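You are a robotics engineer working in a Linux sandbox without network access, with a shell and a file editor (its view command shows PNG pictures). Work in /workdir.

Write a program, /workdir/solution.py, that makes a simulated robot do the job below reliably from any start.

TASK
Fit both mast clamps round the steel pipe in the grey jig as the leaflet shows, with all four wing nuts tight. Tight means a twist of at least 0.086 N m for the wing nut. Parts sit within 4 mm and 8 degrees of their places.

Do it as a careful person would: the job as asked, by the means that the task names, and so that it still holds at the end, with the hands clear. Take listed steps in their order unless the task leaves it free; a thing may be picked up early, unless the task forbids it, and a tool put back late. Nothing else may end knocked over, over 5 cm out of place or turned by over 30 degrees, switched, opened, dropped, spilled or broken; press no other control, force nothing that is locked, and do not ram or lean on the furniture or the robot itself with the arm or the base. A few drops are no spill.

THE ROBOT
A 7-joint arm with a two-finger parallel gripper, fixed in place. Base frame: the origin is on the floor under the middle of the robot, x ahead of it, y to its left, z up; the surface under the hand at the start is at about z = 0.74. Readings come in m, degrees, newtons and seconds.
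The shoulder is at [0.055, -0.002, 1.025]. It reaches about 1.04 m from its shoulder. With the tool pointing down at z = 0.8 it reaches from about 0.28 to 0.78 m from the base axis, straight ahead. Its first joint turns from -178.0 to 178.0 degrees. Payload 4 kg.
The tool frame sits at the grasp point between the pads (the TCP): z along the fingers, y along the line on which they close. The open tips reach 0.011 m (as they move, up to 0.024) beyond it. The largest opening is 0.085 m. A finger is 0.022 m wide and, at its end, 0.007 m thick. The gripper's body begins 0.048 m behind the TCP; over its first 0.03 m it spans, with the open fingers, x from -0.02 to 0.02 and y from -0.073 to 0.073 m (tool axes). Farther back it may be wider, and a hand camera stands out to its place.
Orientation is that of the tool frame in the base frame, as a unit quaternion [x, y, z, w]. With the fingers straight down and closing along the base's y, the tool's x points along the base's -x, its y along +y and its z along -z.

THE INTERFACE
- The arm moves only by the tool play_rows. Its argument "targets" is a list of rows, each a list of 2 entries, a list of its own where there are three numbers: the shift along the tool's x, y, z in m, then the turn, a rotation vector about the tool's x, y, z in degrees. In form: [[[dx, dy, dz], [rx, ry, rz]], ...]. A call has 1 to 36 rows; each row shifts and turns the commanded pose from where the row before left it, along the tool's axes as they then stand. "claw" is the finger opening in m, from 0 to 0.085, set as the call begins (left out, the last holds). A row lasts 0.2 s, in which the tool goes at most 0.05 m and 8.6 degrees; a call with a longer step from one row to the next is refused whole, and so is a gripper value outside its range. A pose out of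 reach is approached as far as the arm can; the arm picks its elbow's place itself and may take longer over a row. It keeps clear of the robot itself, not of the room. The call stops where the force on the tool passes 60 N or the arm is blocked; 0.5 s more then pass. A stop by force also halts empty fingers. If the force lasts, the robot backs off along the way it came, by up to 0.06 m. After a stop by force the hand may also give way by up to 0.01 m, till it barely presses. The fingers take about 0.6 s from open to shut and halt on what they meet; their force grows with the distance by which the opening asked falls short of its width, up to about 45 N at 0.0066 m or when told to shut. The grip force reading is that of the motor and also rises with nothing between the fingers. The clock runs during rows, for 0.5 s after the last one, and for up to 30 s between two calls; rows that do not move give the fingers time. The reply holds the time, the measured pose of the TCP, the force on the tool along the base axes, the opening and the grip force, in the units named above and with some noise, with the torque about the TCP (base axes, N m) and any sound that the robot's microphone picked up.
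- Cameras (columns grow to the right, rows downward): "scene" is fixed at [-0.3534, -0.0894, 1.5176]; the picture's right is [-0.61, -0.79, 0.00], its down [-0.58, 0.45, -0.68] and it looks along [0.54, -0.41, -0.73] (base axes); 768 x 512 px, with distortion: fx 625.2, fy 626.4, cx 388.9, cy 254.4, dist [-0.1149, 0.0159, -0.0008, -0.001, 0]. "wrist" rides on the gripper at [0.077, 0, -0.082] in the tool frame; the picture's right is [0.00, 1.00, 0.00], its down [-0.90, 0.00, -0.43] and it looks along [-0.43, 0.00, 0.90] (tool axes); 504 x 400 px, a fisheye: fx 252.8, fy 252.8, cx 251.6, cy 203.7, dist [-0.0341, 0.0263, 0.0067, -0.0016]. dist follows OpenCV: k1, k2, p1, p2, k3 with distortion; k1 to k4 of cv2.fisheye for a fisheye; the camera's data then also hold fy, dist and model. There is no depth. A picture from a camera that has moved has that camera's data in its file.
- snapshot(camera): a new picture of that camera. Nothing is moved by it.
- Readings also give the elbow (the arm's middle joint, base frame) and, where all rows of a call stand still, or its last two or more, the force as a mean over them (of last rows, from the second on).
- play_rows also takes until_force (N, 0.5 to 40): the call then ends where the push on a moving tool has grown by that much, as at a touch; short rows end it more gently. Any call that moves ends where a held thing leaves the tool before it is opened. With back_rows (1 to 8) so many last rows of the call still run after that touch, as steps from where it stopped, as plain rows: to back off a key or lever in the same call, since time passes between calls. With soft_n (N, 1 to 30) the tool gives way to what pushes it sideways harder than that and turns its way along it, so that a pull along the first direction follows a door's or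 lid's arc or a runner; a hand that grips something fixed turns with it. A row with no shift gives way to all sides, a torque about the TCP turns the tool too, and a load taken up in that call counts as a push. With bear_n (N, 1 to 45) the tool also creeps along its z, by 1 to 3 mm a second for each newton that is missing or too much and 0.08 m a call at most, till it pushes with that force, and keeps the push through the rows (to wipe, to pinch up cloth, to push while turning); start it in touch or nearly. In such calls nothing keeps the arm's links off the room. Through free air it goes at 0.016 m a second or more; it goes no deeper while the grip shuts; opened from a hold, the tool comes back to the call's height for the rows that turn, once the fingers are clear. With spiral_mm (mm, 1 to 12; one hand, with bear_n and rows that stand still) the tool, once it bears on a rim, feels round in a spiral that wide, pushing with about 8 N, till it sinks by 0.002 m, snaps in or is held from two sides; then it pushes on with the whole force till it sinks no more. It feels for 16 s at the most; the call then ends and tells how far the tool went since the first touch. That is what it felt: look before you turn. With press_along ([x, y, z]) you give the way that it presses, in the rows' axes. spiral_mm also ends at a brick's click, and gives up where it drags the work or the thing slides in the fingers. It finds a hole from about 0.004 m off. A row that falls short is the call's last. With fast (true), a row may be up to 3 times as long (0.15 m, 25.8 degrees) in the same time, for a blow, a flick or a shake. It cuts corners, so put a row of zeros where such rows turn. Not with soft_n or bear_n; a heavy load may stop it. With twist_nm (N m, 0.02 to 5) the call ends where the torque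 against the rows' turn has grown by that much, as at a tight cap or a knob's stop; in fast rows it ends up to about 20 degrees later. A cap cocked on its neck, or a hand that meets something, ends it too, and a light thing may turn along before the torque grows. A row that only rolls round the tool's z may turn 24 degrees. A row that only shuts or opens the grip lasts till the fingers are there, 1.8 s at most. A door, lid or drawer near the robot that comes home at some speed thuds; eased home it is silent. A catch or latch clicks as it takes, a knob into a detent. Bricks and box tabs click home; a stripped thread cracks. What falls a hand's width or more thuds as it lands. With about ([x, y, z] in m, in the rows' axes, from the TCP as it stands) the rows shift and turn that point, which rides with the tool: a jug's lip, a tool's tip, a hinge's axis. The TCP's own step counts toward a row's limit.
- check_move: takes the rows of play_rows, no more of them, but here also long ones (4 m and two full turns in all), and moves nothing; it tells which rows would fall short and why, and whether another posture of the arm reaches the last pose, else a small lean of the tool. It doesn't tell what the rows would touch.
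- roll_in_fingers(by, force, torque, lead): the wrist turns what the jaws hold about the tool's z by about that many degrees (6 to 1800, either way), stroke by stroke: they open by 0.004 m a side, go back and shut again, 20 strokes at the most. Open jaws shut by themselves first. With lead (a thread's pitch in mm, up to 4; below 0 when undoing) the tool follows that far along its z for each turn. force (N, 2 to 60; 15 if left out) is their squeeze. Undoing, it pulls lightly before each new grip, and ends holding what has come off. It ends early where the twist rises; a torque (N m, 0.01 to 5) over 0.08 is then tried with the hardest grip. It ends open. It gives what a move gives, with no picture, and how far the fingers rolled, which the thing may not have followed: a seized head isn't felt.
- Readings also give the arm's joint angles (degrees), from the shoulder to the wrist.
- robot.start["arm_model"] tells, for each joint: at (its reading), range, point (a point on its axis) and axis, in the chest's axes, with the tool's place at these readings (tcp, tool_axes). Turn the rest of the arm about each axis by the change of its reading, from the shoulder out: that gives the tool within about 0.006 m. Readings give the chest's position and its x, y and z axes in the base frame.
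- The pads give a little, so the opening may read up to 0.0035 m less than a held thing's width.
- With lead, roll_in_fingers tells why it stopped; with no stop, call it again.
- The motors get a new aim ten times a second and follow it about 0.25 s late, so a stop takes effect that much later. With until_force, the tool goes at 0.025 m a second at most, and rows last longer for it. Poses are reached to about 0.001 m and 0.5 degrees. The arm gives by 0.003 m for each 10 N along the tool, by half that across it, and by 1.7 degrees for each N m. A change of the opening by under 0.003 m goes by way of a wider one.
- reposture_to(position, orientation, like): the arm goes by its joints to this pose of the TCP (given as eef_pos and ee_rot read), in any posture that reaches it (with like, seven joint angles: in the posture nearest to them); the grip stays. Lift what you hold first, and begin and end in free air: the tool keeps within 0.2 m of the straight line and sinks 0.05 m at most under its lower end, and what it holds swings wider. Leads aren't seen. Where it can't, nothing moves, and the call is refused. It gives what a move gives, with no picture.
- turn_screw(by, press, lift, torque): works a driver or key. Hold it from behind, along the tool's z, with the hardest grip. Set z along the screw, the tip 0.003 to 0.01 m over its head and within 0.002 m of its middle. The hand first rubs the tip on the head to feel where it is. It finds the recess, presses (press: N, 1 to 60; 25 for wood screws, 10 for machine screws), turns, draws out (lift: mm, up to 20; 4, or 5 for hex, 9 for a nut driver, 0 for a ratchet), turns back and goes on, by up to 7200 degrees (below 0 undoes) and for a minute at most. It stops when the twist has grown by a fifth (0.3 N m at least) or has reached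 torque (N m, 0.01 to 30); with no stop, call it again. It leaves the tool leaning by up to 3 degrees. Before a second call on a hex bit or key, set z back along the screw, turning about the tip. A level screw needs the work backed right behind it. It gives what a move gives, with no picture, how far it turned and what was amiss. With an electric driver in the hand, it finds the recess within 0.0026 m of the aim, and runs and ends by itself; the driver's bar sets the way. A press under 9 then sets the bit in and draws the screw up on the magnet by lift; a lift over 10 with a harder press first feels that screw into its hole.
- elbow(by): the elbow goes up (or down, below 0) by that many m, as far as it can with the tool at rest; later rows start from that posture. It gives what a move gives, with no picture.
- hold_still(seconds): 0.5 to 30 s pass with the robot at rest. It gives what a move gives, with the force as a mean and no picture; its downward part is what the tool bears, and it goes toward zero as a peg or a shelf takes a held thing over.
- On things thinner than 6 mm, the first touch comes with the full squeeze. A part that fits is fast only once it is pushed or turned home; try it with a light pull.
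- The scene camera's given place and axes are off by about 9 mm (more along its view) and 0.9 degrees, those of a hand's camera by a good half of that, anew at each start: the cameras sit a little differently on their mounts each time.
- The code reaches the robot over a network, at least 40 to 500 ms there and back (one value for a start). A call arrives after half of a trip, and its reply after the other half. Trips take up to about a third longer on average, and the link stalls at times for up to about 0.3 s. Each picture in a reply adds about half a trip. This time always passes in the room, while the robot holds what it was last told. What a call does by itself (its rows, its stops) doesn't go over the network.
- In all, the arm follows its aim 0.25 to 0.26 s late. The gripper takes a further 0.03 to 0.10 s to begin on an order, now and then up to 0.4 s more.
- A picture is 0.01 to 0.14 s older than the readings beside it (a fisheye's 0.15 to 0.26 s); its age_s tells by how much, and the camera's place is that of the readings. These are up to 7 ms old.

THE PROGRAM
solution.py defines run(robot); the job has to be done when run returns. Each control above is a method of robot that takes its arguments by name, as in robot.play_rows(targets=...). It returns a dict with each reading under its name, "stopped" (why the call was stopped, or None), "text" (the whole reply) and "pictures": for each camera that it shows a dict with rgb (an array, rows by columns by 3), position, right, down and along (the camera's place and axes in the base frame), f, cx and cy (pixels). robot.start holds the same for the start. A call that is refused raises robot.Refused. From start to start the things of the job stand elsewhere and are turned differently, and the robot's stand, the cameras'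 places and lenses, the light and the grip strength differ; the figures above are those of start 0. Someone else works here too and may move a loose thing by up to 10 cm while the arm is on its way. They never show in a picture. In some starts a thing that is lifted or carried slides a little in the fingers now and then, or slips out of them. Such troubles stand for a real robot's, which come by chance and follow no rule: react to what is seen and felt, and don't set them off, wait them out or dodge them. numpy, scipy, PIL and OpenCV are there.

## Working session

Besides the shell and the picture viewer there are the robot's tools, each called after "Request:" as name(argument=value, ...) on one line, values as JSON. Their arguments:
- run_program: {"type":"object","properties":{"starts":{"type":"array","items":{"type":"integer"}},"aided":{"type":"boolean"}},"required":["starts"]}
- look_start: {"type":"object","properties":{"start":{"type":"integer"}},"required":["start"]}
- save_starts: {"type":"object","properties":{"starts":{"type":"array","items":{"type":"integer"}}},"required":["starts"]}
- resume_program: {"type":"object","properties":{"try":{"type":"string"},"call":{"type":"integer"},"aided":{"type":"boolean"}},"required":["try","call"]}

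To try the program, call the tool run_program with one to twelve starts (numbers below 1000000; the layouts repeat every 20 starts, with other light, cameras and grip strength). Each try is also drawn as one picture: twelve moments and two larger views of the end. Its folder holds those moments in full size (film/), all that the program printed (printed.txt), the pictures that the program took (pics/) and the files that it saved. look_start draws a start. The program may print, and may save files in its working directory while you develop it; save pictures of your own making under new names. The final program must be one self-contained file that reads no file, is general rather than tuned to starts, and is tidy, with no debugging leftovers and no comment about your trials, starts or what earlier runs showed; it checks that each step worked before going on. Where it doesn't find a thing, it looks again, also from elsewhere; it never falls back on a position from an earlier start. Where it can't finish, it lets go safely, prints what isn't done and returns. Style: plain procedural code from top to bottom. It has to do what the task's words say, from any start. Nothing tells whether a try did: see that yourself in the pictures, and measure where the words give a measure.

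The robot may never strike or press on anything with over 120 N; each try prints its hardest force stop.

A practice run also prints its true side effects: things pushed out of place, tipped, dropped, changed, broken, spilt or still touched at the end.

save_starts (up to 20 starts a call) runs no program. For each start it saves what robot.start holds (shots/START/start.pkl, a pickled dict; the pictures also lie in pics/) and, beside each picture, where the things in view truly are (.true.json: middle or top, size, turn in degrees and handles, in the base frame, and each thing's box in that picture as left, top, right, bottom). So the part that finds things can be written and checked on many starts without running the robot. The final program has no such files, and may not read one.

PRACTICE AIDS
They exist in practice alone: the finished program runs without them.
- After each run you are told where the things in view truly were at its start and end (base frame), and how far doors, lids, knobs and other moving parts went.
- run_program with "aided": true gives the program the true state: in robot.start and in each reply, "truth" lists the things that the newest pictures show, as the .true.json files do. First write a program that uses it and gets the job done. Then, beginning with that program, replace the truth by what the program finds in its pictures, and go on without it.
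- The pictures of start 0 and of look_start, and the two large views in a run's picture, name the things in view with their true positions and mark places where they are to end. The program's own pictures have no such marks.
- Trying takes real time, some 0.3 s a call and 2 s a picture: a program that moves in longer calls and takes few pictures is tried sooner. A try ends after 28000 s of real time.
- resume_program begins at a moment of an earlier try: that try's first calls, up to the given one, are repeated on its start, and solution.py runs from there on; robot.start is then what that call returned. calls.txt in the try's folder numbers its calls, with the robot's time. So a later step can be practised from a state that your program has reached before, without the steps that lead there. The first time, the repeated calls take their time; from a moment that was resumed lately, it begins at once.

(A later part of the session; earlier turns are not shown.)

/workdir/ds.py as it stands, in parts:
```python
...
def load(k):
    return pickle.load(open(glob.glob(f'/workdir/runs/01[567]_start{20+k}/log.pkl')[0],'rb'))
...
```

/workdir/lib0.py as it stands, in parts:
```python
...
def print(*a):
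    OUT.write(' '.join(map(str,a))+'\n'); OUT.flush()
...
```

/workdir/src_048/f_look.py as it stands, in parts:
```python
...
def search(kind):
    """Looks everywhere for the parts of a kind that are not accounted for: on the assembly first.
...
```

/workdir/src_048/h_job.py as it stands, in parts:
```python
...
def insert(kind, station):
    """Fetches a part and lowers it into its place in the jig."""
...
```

```bash
cd /workdir && python - <<'E'
import json,glob,numpy as np,os,cv2
for k,(a,b) in ((140,(46,76)),(149,(48,78))):
    d=f'runs/048_start{k}'
    calls=[l.split() for l in open(d+'/calls.txt')]
    snaps=[c for c in calls if c[3]=='snapshot']
    fs=sorted(glob.glob(d+'/pics/*wrist.json'),key=lambda f:int(os.path.basename(f).split('_')[0]))
    ims=[]
    for i in range(a,b):
        f=fs[i]; j=json.load(open(f))
        r,dn,al=(np.array(j[x]) for x in ('right','down','along'))
        x=-0.9*dn-0.43*al; z=-0.43*dn+0.9*al
        tcp=np.array(j['position'])-0.077*x+0.082*z
        print(k,i,snaps[i-1][:2],tcp.round(3),z.round(2))
        im=cv2.resize(cv2.imread(f[:-4]+'png'),(336,267)); cv2.putText(im,'%d c%s'%(i,snaps[i-1][0]),(5,20),0,.6,(0,255,255),2); ims.append(im)
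    cv2.imwrite(f'/tmp/s{k}.png',np.vstack([np.hstack(ims[i:i+6]) for i in range(0,30,6)]))
E
```

```text
140 46 ['225', '341.2'] [ 0.161 -0.456  0.884] [-0.  0. -1.]
140 47 ['234', '355.5'] [ 0.13 -0.48  0.9 ] [ 0. -0. -1.]
140 48 ['237', '360.0'] [ 0.123 -0.526  0.902] [ 0.04 -0.17 -0.98]
140 49 ['241', '363.6'] [ 0.163 -0.586  0.882] [-0.  0. -1.]
140 50 ['244', '366.2'] [ 0.158 -0.567  0.891] [ 0.09 -0.33 -0.94]
140 51 ['247', '369.9'] [-0.095 -0.422  0.831] [ 0. -0. -1.]
140 52 ['250', '372.9'] [-0.114 -0.408  0.817] [ 0.28 -0.19 -0.94]
140 53 ['254', '379.0'] [-0.043 -0.405  0.828] [ 0. -0. -1.]
140 54 ['270', '398.9'] [ 0.149 -0.529  0.885] [ 0. -0. -1.]
140 55 ['273', '401.5'] [ 0.144 -0.513  0.87 ] [ 0.09 -0.33 -0.94]
140 56 ['276', '406.1'] [-0.08  -0.365  0.832] [ 0. -0. -1.]
140 57 ['280', '409.7'] [-0.087 -0.391  0.836] [ 0.08  0.33 -0.94]
140 58 ['287', '418.8'] [ 0.148 -0.532  0.883] [ 0.01  0.   -1.  ]
140 59 ['290', '422.6'] [ 0.16  -0.577  0.889] [ 0.05 -0.16 -0.98]
140 60 ['293', '425.1'] [ 0.127 -0.542  0.888] [ 0.    0.01 -1.  ]
140 61 ['296', '427.8'] [ 0.118 -0.5    0.886] [ 0.07 -0.33 -0.94]
140 62 ['299', '433.9'] [-0.117 -0.435  1.02 ] [-0.22 -0.53 -0.82]
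140 63 ['302', '437.1'] [ 0.099 -0.47   1.02 ] [ 0.05 -0.57 -0.81]
140 64 ['305', '440.4'] [ 0.301 -0.406  1.02 ] [ 0.29 -0.49 -0.82]
140 65 ['308', '443.6'] [ 0.459 -0.25   1.023] [ 0.49 -0.31 -0.82]
140 66 ['311', '447.3'] [ 0.453 -0.089  1.022] [ 0.25 -0.05 -0.96]
140 67 ['314', '450.3'] [ 0.358 -0.271  1.021] [ 0.19 -0.17 -0.96]
140 68 ['317', '453.3'] [ 0.184 -0.382  1.023] [ 0.09 -0.24 -0.96]
140 69 ['320', '456.4'] [-0.023 -0.391  1.021] [-0.05 -0.25 -0.96]
140 70 ['323', '459.4'] [-0.209 -0.296  1.02 ] [-0.17 -0.19 -0.96]
140 71 ['327', '465.8'] [-0.235 -0.474  1.023] [-0.31 -0.49 -0.81]
140 72 ['330', '469.1'] [-0.009 -0.553  1.025] [-0.07 -0.58 -0.81]
140 73 ['333', '472.3'] [ 0.232 -0.533  1.021] [ 0.18 -0.55 -0.81]
140 74 ['336', '475.5'] [ 0.445 -0.411  1.021] [ 0.39 -0.42 -0.82]
140 75 ['340', '479.6'] [ 0.579 -0.209  1.02 ] [ 0.53 -0.22 -0.81]
149 48 ['243', '409.6'] [ 0.476 -0.279  0.815] [-0.   -0.01 -1.  ]
149 49 ['251', '422.4'] [ 0.576 -0.063  0.885] [-0.01  0.   -1.  ]
149 50 ['254', '425.6'] [ 0.56  -0.063  0.865] [ 0.34 -0.03 -0.94]
149 51 ['257', '430.0'] [ 0.474 -0.191  0.832] [-0.  0. -1.]
149 52 ['260', '435.2'] [ 0.521 -0.231  0.835] [ 0.16 -0.06 -0.98]
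149 53 ['263', '444.1'] [ 0.529 -0.218  0.803] [-0.13  0.48 -0.86]
149 54 ['272', '455.7'] [ 0.517 -0.202  0.799] [-0.15  0.47 -0.87]
149 55 ['283', '474.7'] [ 0.669 -0.129  0.839] [-0.  0. -1.]
149 56 ['287', '480.5'] [ 0.707 -0.139  0.842] [ 0.16 -0.05 -0.98]
149 57 ['291', '491.0'] [ 0.675 -0.166  0.808] [-0. -0. -1.]
149 58 ['301', '503.6'] [ 0.676 -0.166  0.798] [ 0.  0. -1.]
149 59 ['310', '519.9'] [ 0.664 -0.23   0.832] [-0.  0. -1.]
149 60 ['313', '523.9'] [ 0.667 -0.223  0.836] [ 0.32 -0.1  -0.94]
149 61 ['316', '535.5'] [ 0.671 -0.212  0.803] [ 0.17  0.56 -0.81]
149 62 ['327', '549.1'] [ 0.681 -0.187  0.802] [ 0.17  0.56 -0.81]
149 63 ['335', '567.0'] [ 0.573 -0.037  0.882] [-0. -0. -1.]
149 64 ['338', '570.3'] [ 0.555 -0.035  0.861] [ 0.34 -0.03 -0.94]
149 65 ['341', '575.3'] [0.482 0.339 0.829] [ 0.  0. -1.]
149 66 ['344', '580.9'] [0.48  0.404 0.828] [ 0.13  0.11 -0.98]
149 67 ['351', '592.2'] [0.631 0.015 0.885] [-0. -0. -1.]
149 68 ['355', '596.9'] [0.612 0.017 0.881] [ 0.34 -0.02 -0.94]
149 69 ['358', '600.2'] [ 0.591 -0.027  0.887] [ 0. -0. -1.]
149 70 ['361', '603.5'] [ 0.548 -0.021  0.876] [ 0.34 -0.05 -0.94]
149 71 ['364', '609.6'] [0.487 0.199 1.019] [ 0.52  0.24 -0.82]
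149 72 ['367', '613.5'] [ 0.531 -0.015  1.021] [ 0.57 -0.02 -0.82]
149 73 ['370', '617.4'] [ 0.475 -0.221  1.021] [ 0.5  -0.27 -0.82]
149 74 ['373', '621.2'] [ 0.33  -0.385  1.019] [ 0.33 -0.47 -0.81]
149 75 ['376', '625.5'] [ 0.167 -0.387  1.019] [ 0.07 -0.26 -0.96]
149 76 ['379', '629.1'] [ 0.346 -0.284  1.022] [ 0.18 -0.19 -0.96]
149 77 ['382', '632.8'] [ 0.448 -0.103  1.02 ] [ 0.25 -0.07 -0.96]
```

View /tmp/s140.png

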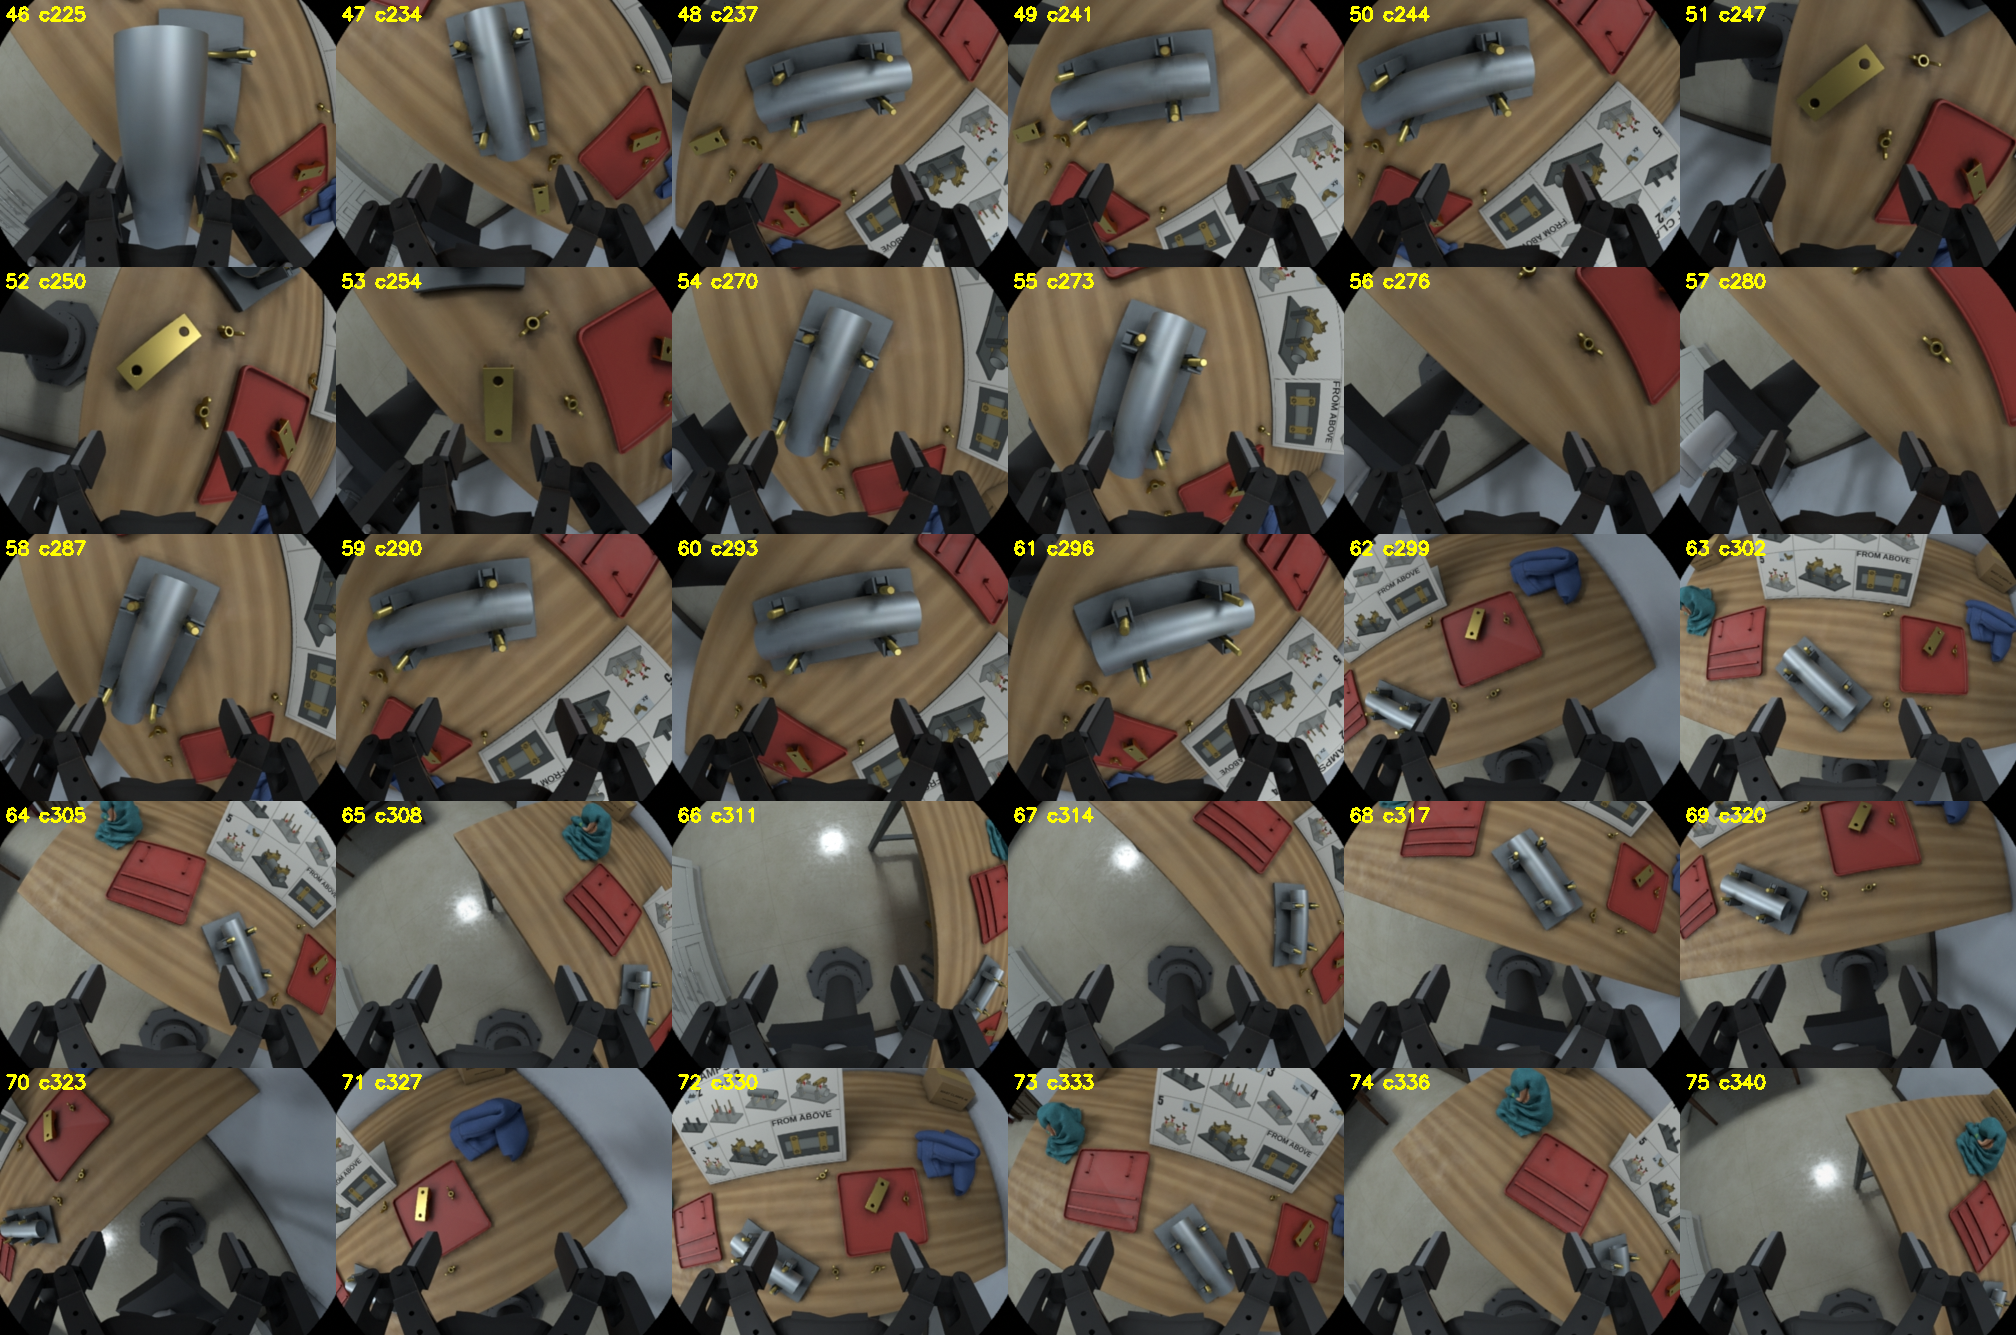

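View /tmp/s149.png

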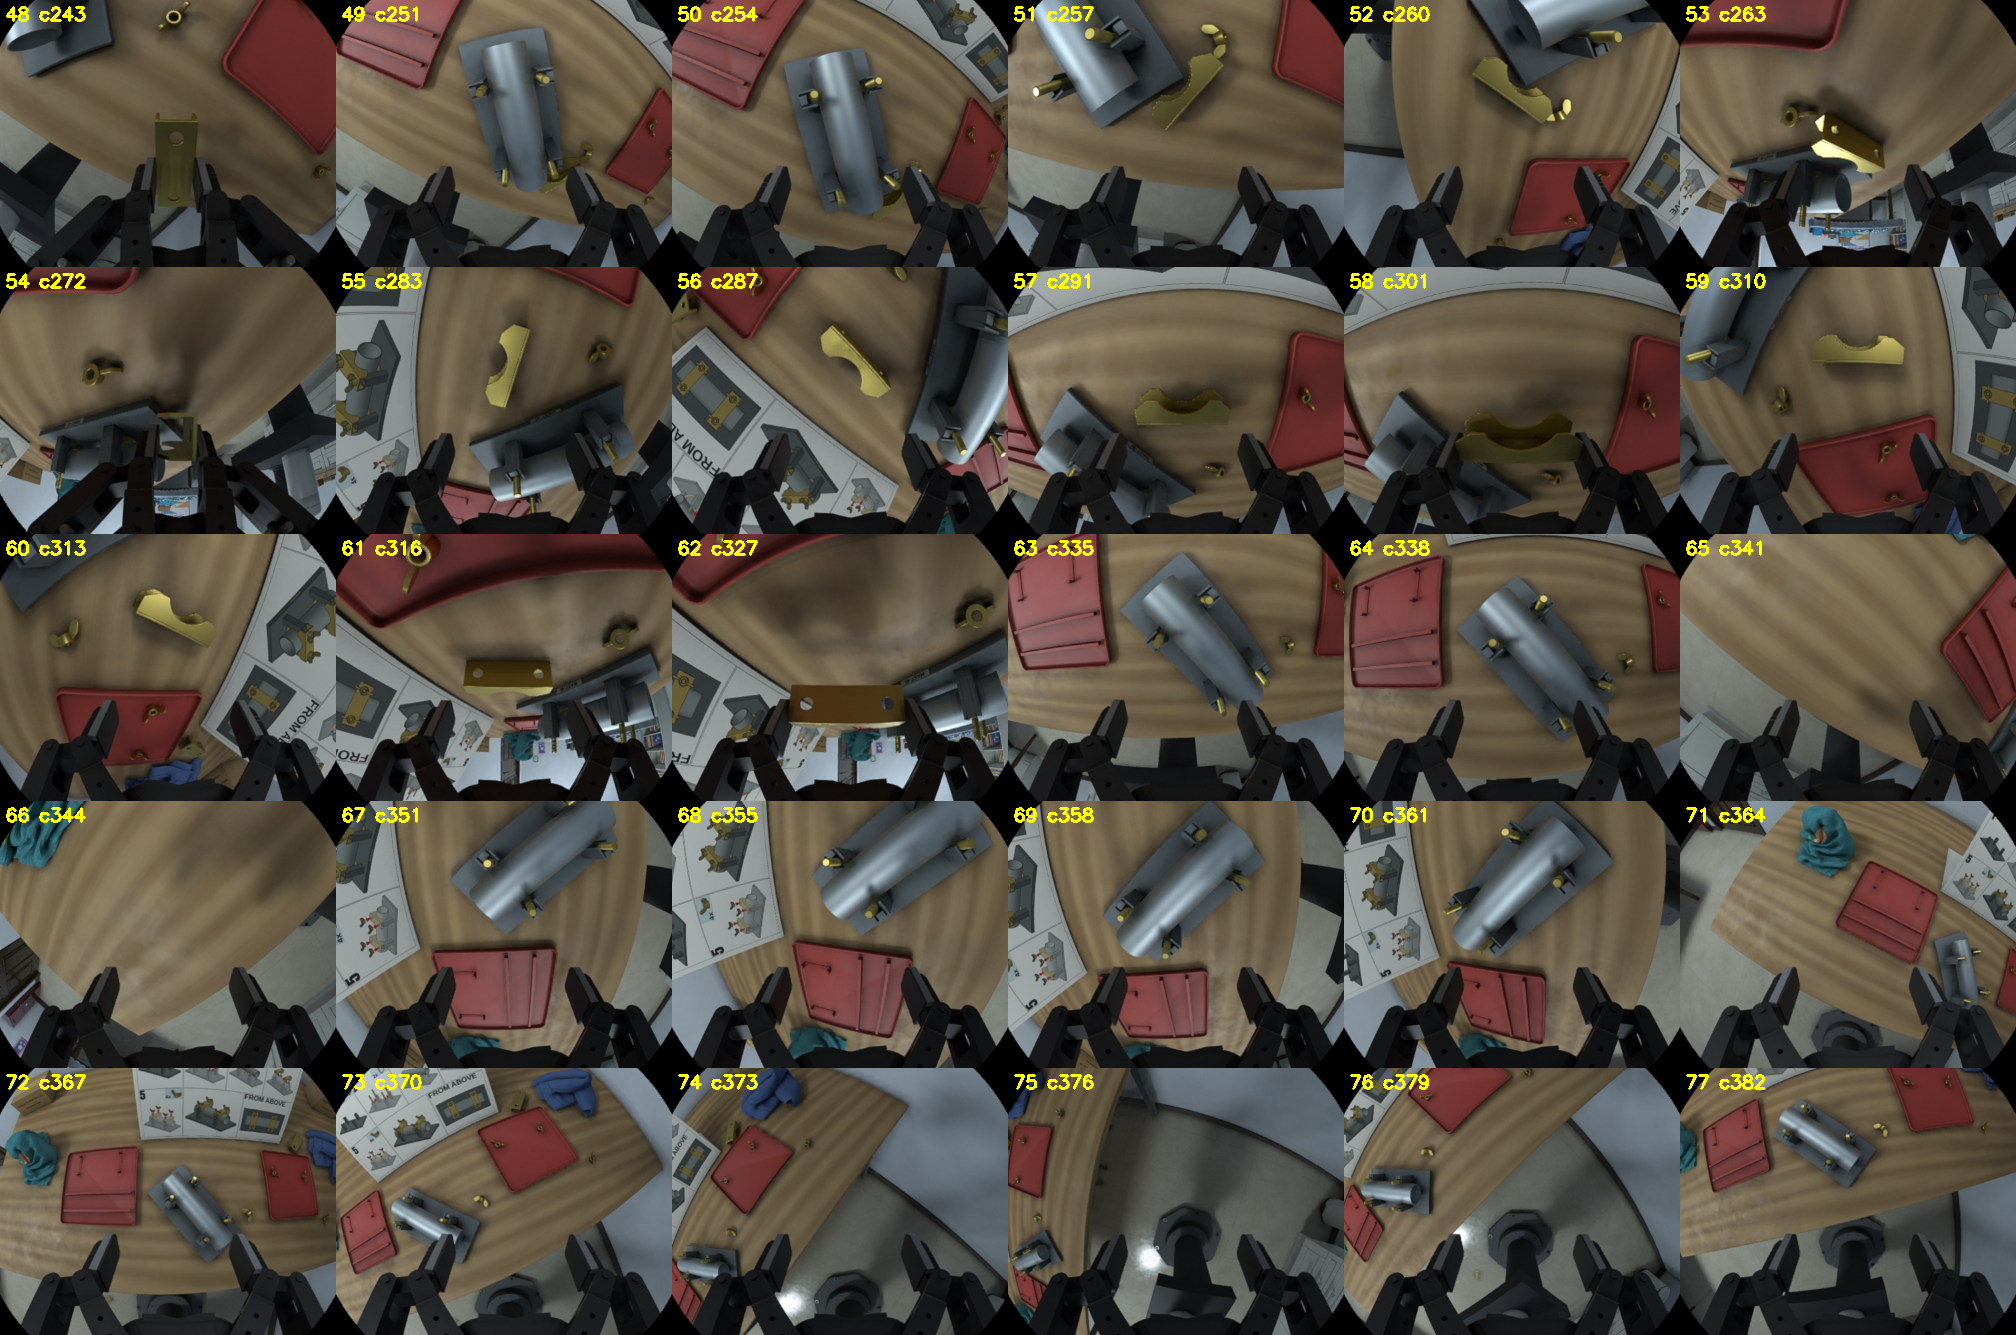

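```bash
cd /workdir && sed -n 253,271p runs/048_start140/calls.txt | tr '\n' ';'; echo; sed -n 326,336p runs/048_start149/calls.txt | tr '\n' ';'; echo; python - <<'E'
import glob,re,pickle,numpy as np,sys
sys.path.insert(0,'.')
for d in sorted(glob.glob('runs/0[1-4]*')):
    try: rows=open(d+'/rows.txt').read().split('\n')
    except: continue
    hits=[i for i,l in enumerate(rows) if 'left the tool' in l and l.startswith('   ') and 'twist_nm' not in l]
    if not hits: continue
    try: L=pickle.load(open(d+'/log.pkl','rb'))['LOG']
    except Exception as e: continue
    for i in hits:
        l=rows[i]; t=float(l.split()[0]); m=re.search(r'\[([-\d., ]+)\] e',l); p=np.array(eval('['+m.group(1)+']'))
        ch=[r for r in rows[:i] if r.startswith('chosen') or r.startswith('STAGE')]
        kind=ch[-1].split()[1] if ch[-1].startswith('chosen') else 'saddle'
        if kind=='nut' and 'SETBACK' not in ' '.join(rows[i:i+3]): continue
        name={'nut':'wing nut','saddle':'pipe saddle','bolt':'u-bolt','pipe':'short steel pipe'}[kind]
        before=[x['centre'] for e in L if e['r']['time_s']<t-0 and e['truth'] for x in e['truth'] if x['name']==name]
        after=[x['centre'] for e in L if t<e['r']['time_s']<t+25 and e['truth'] for x in e['truth'] if x['name']==name]
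        new=[a for a in after if not before or np.linalg.norm(np.array(before)-a,axis=1).min()>0.002]
        s='' if not new else 'moved %.0f mm z %.2f'%(np.linalg.norm((new[0]-p)[:2])*1e3,new[0][2])
        print(d[5:],t,ch[-1][:26],l.split()[1],'h%.0f'%((p[2]-.74)*1e3),re.search(r'op [\d.]+',l).group(0),re.search(r'row \d+',l) and re.search(r'row \d+',l).group(0),s)
E
```

```text
253 379.0 s play_rows;254 379.0 s snapshot;255 380.3 s play_rows;256 381.2 s play_rows;257 382.2 s play_rows;258 384.4 s play_rows;259 385.3 s play_rows;260 386.3 s play_rows;261 387.8 s play_rows;262 389.4 s play_rows;263 390.4 s play_rows;264 391.7 s play_rows;265 393.3 s play_rows;266 394.8 s play_rows;267 395.7 s elbow;268 398.1 s play_rows;269 398.8 s play_rows;270 398.9 s snapshot;271 400.7 s play_rows;
326 548.9 s play_rows;327 549.1 s snapshot;328 556.5 s play_rows;329 557.4 s reposture_to;330 558.9 s play_rows;331 560.8 s play_rows;332 562.5 s play_rows;333 565.9 s play_rows;334 566.8 s play_rows;335 567.0 s snapshot;336 569.1 s play_rows;
022_start20 1335.9 chosen nut 0.0155 1.5 True rows h111 op 0.0195 row 1 
022_start21 1114.6 chosen nut 0.0155 3.8 Fals rows h67 op 0.0047 row 2 moved 5 mm z 0.75
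022_start25 233.1 chosen bolt 0.065 13.1 Fal rows h47 op 0.0552 row 4 moved 4 mm z 0.76
023_start47 565.0 chosen saddle 0.082 9.3 Fa rows h66 op 0.0718 row 1 moved 21 mm z 0.75
023_start47 613.7 chosen saddle 0.028 2.0 Tr rows h131 op 0.018 row 9 moved 77 mm z 0.76
025_start63 176.0 chosen nut 0.038 10.8 Fals rows h91 op 0.0254 row 9 moved 63 mm z 0.75
025_start64 351.0 chosen nut 0.038 10.7 Fals rows h21 op 0.0253 row 11 moved 25 mm z 0.75
026_start42 492.1 chosen saddle 0.028 0.6 Tr rows h76 op 0.0179 row 1 moved 56 mm z 0.75
027_start70 467.7 chosen bolt 0.065 True Fal reposture h108 op 0.0552 None moved 31 mm z 0.76
027_start72 611.9 chosen saddle 0.028 True T rows h148 op 0.0181 row 17 moved 119 mm z 0.75
027_start72 1244.3 chosen saddle 0.028 True F rows h90 op 0.0177 row 21 moved 127 mm z 0.75
027_start73 945.0 chosen nut 0.003 False Fal rows h91 op 0.0 row 15 moved 47 mm z 0.75
027_start73 1992.7 chosen nut 0.0222 False Fa rows h90 op 0.0 row 8 moved 56 mm z 0.75
027_start73 2253.7 chosen nut 0.0207 False Fa rows h58 op 0.0002 row 2 moved 10 mm z 0.75
027_start75 1256.6 chosen nut 0.038 True Fals rows h58 op 0.0278 row 5 moved 77 mm z 0.75
027_start75 1515.9 chosen nut 0.038 True Fals rows h22 op 0.0282 row 11 moved 27 mm z 0.75
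027_start77 1658.5 chosen nut 0.0229 False Fa rows h81 op 0.0 row 12 moved 28 mm z 0.75
027_start78 1363.2 chosen nut 0.038 True Fals rows h27 op 0.0304 row 3 moved 12 mm z 0.75
Traceback (most recent call last):
  File "<stdin>", line 13, in <module>
IndexError: list index out of range
```

```bash
cd /workdir && cat > t56.py <<'E'
import glob,re,pickle,numpy as np,sys
from scipy.spatial.transform import Rotation
for d in sorted(glob.glob('runs/0[1-4]*')):
    try: rows=open(d+'/rows.txt').read().split('\n')
    except: continue
    hits=[i for i,l in enumerate(rows) if 'left the tool' in l and l.startswith('   ') and 'twist_nm' not in l]
    if not hits: continue
    try: L=pickle.load(open(d+'/log.pkl','rb'))['LOG']
    except Exception as e: continue
    for i in hits:
        l=rows[i]; t=float(l.split()[0]); m=re.search(r'\[([-\d., ]+)\] e',l); p=np.array(eval('['+m.group(1)+']'))
        ch=[r for r in rows[:i] if r.startswith('chosen') or r.startswith('STAGE')]
        if not ch: continue
        kind=ch[-1].split()[1] if ch[-1].startswith('chosen') else 'saddle'
        if kind=='nut' and not '0.0155' in ch[-1]: continue
        name={'nut':'wing nut','saddle':'pipe saddle','bolt':'u-bolt','pipe':'short steel pipe'}[kind]
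        before=[x['centre'] for e in L if e['r']['time_s']<t-0 and e['truth'] for x in e['truth'] if x['name']==name]
        after=[x['centre'] for e in L if t<e['r']['time_s']<t+25 and e['truth'] for x in e['truth'] if x['name']==name]
        new=[a for a in after if not before or np.linalg.norm(np.array(before)-a,axis=1).min()>0.002]
        e=[e for e in L if e['r']['time_s']<t][-1]; R=Rotation.from_quat(e['r']['ee_rot']).as_matrix()
        s='' if not new else 'moved %.0f mm z %.2f tool %s'%(np.linalg.norm((new[0]-p)[:2])*1e3,new[0][2],((new[0]-p)@R*1e3).round())
        g=[float(r.split()[0]) for r in rows[:i] if r.startswith('   ') and "rows 3 {'claw'" in r]
        print(d[5:],t,'held %.1f'%(t-g[-1]),ch[-1][:30],l.split()[1:3],'h%.0f'%((p[2]-.74)*1e3),re.search(r'op [\d.]+',l).group(0),re.search(r'row \d+',l) and re.search(r'row \d+',l).group(0),s)
E
python t56.py; grep -n -B4 -A2 "left the tool" runs/047_start123/rows.txt | cut -c1-420; sed -n 1,59p src/e_plan.py
```

```text
022_start20 1335.9 held 6.2 chosen nut 0.0155 1.5 True [-9 ['rows', '1'] h111 op 0.0195 row 1 
022_start21 1114.6 held 8.5 chosen nut 0.0155 3.8 False [  ['rows', '2'] h67 op 0.0047 row 2 moved 5 mm z 0.75 tool [-14.  -5.  55.]
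022_start25 233.1 held 1.4 chosen bolt 0.065 13.1 False [ ['rows', '5'] h47 op 0.0552 row 4 moved 4 mm z 0.76 tool [-3.  3. 29.]
023_start47 565.0 held 3.0 chosen saddle 0.082 9.3 False  ['rows', '1'] h66 op 0.0718 row 1 moved 21 mm z 0.75 tool [ -7. -20.  52.]
023_start47 613.7 held 7.1 chosen saddle 0.028 2.0 True [ ['rows', '19'] h131 op 0.018 row 9 moved 77 mm z 0.76 tool [-11. -61. 118.]
026_start42 492.1 held 2.9 chosen saddle 0.028 0.6 True [ ['rows', '1'] h76 op 0.0179 row 1 moved 56 mm z 0.75 tool [ 4. 56. 64.]
026_start57 1493.8 held 5.1 chosen nut 0.0155 -0.0 True [  ['rows', '1'] h112 op 0.0193 row 1 
027_start70 467.7 held 7.7 chosen bolt 0.065 True False [ ['reposture', '['] h108 op 0.0552 None moved 31 mm z 0.76 tool [19. 36. 87.]
027_start72 611.9 held 7.5 chosen saddle 0.028 True True  ['rows', '20'] h148 op 0.0181 row 17 moved 119 mm z 0.75 tool [ 81. -88. 136.]
027_start72 1244.3 held 8.3 chosen saddle 0.028 True False ['rows', '33'] h90 op 0.0177 row 21 moved 127 mm z 0.75 tool [-51. -41. 133.]
030_start60 1135.6 held 5.8 chosen nut 0.0155 True True [- ['rows', '30'] h105 op 0.0063 row 10 moved 103 mm z 0.75 tool [ 16. 102.  99.]
032_start62 694.9 held 2.5 chosen saddle 0.028 True True  ['rows', '5'] h77 op 0.0184 row 5 moved 2 mm z 0.75 tool [ 1. -2. 65.]
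032_start62 895.7 held 3.1 chosen saddle 0.028 True True  ['rows', '1'] h76 op 0.0181 row 1 moved 54 mm z 0.75 tool [ 2. 54. 64.]
032_start62 966.6 held 8.5 chosen saddle 0.028 True False ['rows', '27'] h153 op 0.0183 row 8 moved 54 mm z 0.75 tool [ -2.  53. 141.]
032_start83 693.5 held 12.5 chosen saddle 0.028 True False ['reposture', '[-42.'] h156 op 0.0185 None moved 56 mm z 0.75 tool [149.  -4.  39.]
032_start83 1191.0 held 9.5 chosen saddle 0.028 True False ['rows', '24'] h147 op 0.0181 row 23 moved 65 mm z 0.75 tool [ 57.  60. 123.]
033_start107 1348.1 held 4.9 chosen nut 0.0155 True True [- ['rows', '1'] h111 op 0.0223 row 1 
034_start45 296.6 held 8.3 chosen bolt 0.065 True False [ ['rows', '22'] h81 op 0.0532 row 22 moved 89 mm z 0.76 tool [52. 64. 71.]
034_start45 1837.2 held 6.8 chosen nut 0.0155 True True [- ['rows', '1'] h111 op 0.0189 row 1 
034_start70 485.4 held 5.0 chosen saddle 0.028 True True  ['rows', '13'] h147 op 0.0179 row 7 moved 163 mm z 0.75 tool [ 25. 161. 135.]
034_start70 554.3 held 2.6 chosen saddle 0.028 True False ['rows', '1'] h72 op 0.0183 row 1 
034_start70 606.3 held 6.3 chosen saddle 0.028 True False ['rows', '21'] h90 op 0.0182 row 14 moved 65 mm z 0.75 tool [62. 61. 51.]
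035_start10 266.7 held 1.4 chosen bolt 0.0691 False False ['rows', '5'] h41 op 0.0003 row 4 moved 6 mm z 0.75 tool [-1. -6. 28.]
036_start110 414.7 held 2.9 chosen pipe 0.048 True True [1 ['rows', '1'] h74 op 0.0383 row 1 
036_start111 509.5 held 7.9 chosen saddle 0.028 True True  ['rows', '28'] h146 op 0.0187 row 15 
036_start113 875.6 held 6.7 chosen nut 0.0155 True True [- ['rows', '30'] h107 op 0.006 row 13 
036_start113 986.5 held 6.1 chosen nut 0.0155 True True [- ['rows', '30'] h104 op 0.005 row 10 
036_start114 184.9 held 8.8 chosen bolt 0.065 True False [ ['rows', '31'] h120 op 0.0553 row 16 
036_start115 396.8 held 4.4 chosen saddle 0.028 True True  ['rows', '16'] h118 op 0.0179 row 6 
036_start117 1524.8 held 5.0 chosen nut 0.0155 True True [- ['rows', '1'] h112 op 0.0188 row 1 
042_start61 610.2 held 2.8 chosen nut 0.0155 True True [- ['rows', '1'] h61 op 0.0058 row 1 moved 23 mm z 0.75 tool [-12. -20.  54.]
042_start62 778.0 held 6.8 chosen saddle 0.028 True True  ['rows', '15'] h152 op 0.0177 row 8 moved 114 mm z 0.75 tool [ -11. -113.  140.]
042_start63 707.7 held 5.2 chosen nut 0.0155 True True [  ['rows', '29'] h103 op 0.0062 row 9 moved 45 mm z 0.75 tool [-40. -20.  93.]
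042_start65 284.6 held 1.4 chosen bolt 0.065 True False [ ['rows', '5'] h47 op 0.0551 row 4 moved 6 mm z 0.76 tool [-4.  5. 29.]
046_start125 95.6 held 7.1 STAGE up (0.028, 'end') ['rows', '22'] h119 op 0.0181 row 9 moved 66 mm z 0.76 tool [ -7.  -6. 122.]
046_start125 346.2 held 2.4 chosen saddle 0.028 True True  ['rows', '1'] h76 op 0.0181 row 1 moved 64 mm z 0.75 tool [-3. 64. 64.]
046_start138 131.5 held 5.0 STAGE up (0.028, 'up') ['rows', '16'] h93 op 0.0176 row 10 moved 28 mm z 0.75 tool [-28.   2.  81.]
046_start138 161.8 held 7.2 STAGE up (0.028, 'up') ['rows', '19'] h80 op 0.018 row 19 moved 479 mm z 0.01 tool [-421.  229.  806.]
047_start123 126.0 held 2.3 STAGE up (0.028, 'up') ['rows', '1'] h78 op 0.0175 row 1 moved 2 mm z 0.75 tool [-2. -0. 65.]
047_start136 174.7 held 3.2 STAGE end (0.028, 'back') ['rows', '1'] h105 op 0.0185 row 1 moved 51 mm z 0.75 tool [ 14.   2. 105.]
047_start136 492.7 held 18.3 STAGE up (0.082, 'side') ['rows', '23'] h107 op 0.0729 row 17 moved 47 mm z 0.75 tool [-56. -31.  85.]
102-    121.3 rows 2 {} [0.5922, -0.391, 0.7826] e [ 0.3 -1.3  0.1] [ 0.3 -0.1  0.1] F [-0.3, 0.0, -0.3] [0.01, -0.01, 0.01] op 0.0451 q [-34  63   6  51  -5  67  40] [-36  63   0  51   0  67  38] 
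103-    122.3 rows 2 {} [0.5919, -0.3894, 0.7821] e [ 0.  -0.3  0.3] [ 0.3 -0.2  0.1] F [-0.3, -0.2, -0.7] [0.03, 0.0, 0.04] op 0.0451 q [-34  62   6  52  -5  66  40] [-36  62   0  52   0  66  37] 
104-    123.7 rows 3 {'claw': 0.018000000000000002} [0.592, -0.3894, 0.7823] e [ 0.1 -0.3  0.5] [ 0.3 -0.3  0.1] F [-1.1, -0.1, -0.1] [0.0, 0.06, 0.01] op 0.028 q [-34  62   6  52  -5  66  40] [-36  63   0  51   0  67  37] mean force: [0.0, 0.23, 0.23]
105-    125.2 rows 5 {} [0.5917, -0.3894, 0.8173] e [-0.2 -0.3  0.5] [ 0.2 -0.1  0.1] F [0.3, -0.4, 0.8] [-0.02, -0.02, -0.02] op 0.0175 q [-34  60   6  50  -5  70  40] [-36  60   0  50   0  70  37] 
106:    126.0 rows 1 {} [0.5916, -0.3895, 0.8175] e [-0.3 -0.4  0.7] [ 0.2 -0.1  0.1] F [-0.5, -0.2, 0.4] [0.0, -0.01, 0.01] op 0.0175 q [-34  60   6  50  -5  70  40] [-36  60   0  50   0  70  37] mean force: [-0.24, -0.51, -0.5] | stopped in row 1: the held thing left the tool; the commanded pose is now the measured one
107:SETBACK a move was stopped: stopped in row 1: the held thing left the tool; the commanded pose is now the measured one
108-    127.4 rows 3 {'claw': 0.029500000000000002} [0.5917, -0.3895, 0.8175] e [0.1 0.  0. ] [0. 0. 0.] F [0.4, -0.1, 0.3] [0.0, -0.03, 0.01] op 0.03 q [-34  60   6  50  -5  70  40] [-36  60   0  50   0  70  37] mean force: [0.06, 0.26, 0.07]
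109-    129.2 rows 5 {} [0.5915, -0.3897, 0.8424] e [-0.1 -0.2 -0.1] [0. 0. 0.] F [-0.5, -0.2, 0.6] [0.01, 0.01, 0.01] op 0.03 q [-34  58   6  49  -5  73  40] [-36  59   0  49   0  73  37] 


# ---------------------------------------------------------------- room for the hand

CORNERS = np.array(list(product((0, 1), repeat=3)))
BOX_MARGIN = np.array([0.0012] * 2 + [0.002] * 6 + [0.004] * 2 + [0.005] * 3 + [0.015])
# How far the hand may pass the outline of the bare table, which runs over 0.04 m within the table's edge.
LEEWAYS = (0.02, 0.032, 0.044)


def others(item):
    return [other for other in S.things if other is not item]


def surroundings(without=None):
    """Points on everything in the way, with a fourth column: the berth that each is given."""
    bodies = [np.insert(body(item), 3, 0.007 if item.kind == "leaflet" else 0, axis=1) for item in others(without)]
    return np.vstack(bodies + [np.zeros((0, 4))])


def gaps(boxes, p, R, points, within):
    """For each box that rides with the tool, the distances to the points within reach of it, less their berth."""
    local = (R.T @ (points[:, :3] - p).T).astype(np.float32)
    low, high = boxes[:, 0, :, None] - within, boxes[:, 1, :, None] + within
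    near = np.flatnonzero(((local > low.min(0)) & (local < high.max(0))).all(0))
    box, point = np.nonzero(((local[:, near] > low) & (local[:, near] < high)).all(1))
    at = local[:, near[point]].T
    outside = np.maximum(np.maximum(boxes[box, 0] - at, at - boxes[box, 1]), 0)
    return box, np.linalg.norm(outside, axis=1) - points[near[point], 3]


def room(p, R, opening, points, load=None, enough=0.03):
    """How much more room than it needs the hand has at a pose, with a load given by its box."""
    boxes, margin = hand_boxes(opening), BOX_MARGIN
    if load is not None:
        boxes, margin = np.concatenate([boxes, [load]]), np.append(margin, 0.003)
    corners = p + (boxes[:, :1] + CORNERS * (boxes[:, 1:] - boxes[:, :1])) @ R.T
    above = corners[..., 2] - ground(corners.reshape(-1, 3)).reshape(-1, 8)
    above = np.minimum(above, inside(S.space, corners) + S.leeway).min(1) - margin + 0.0007
    if above.min() < 0:
        return above.min()
    box, gap = gaps(boxes, p, R, points, enough + 0.012)
    return min((gap - margin[box]).min(initial=enough), above[2:].min(), above[:2].min() + 0.004)


def in_cloth(p, R, opening):
    """How many points of cloth the hand is in."""
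    return len(gaps(hand_boxes(opening), p, R, S.cloth, 0.004)[0])


def load_box():
    if S.held is None:
        return None
    points = S.held.in_hand.p + SOLID[S.held.kind] @ S.held.in_hand.R.T
    return np.array([points.min(0), points.max(0)])


def routes(p, R):
    """Ways to a pose, the lowest and straightest first, each as a way up, a way across and a way down."""
```

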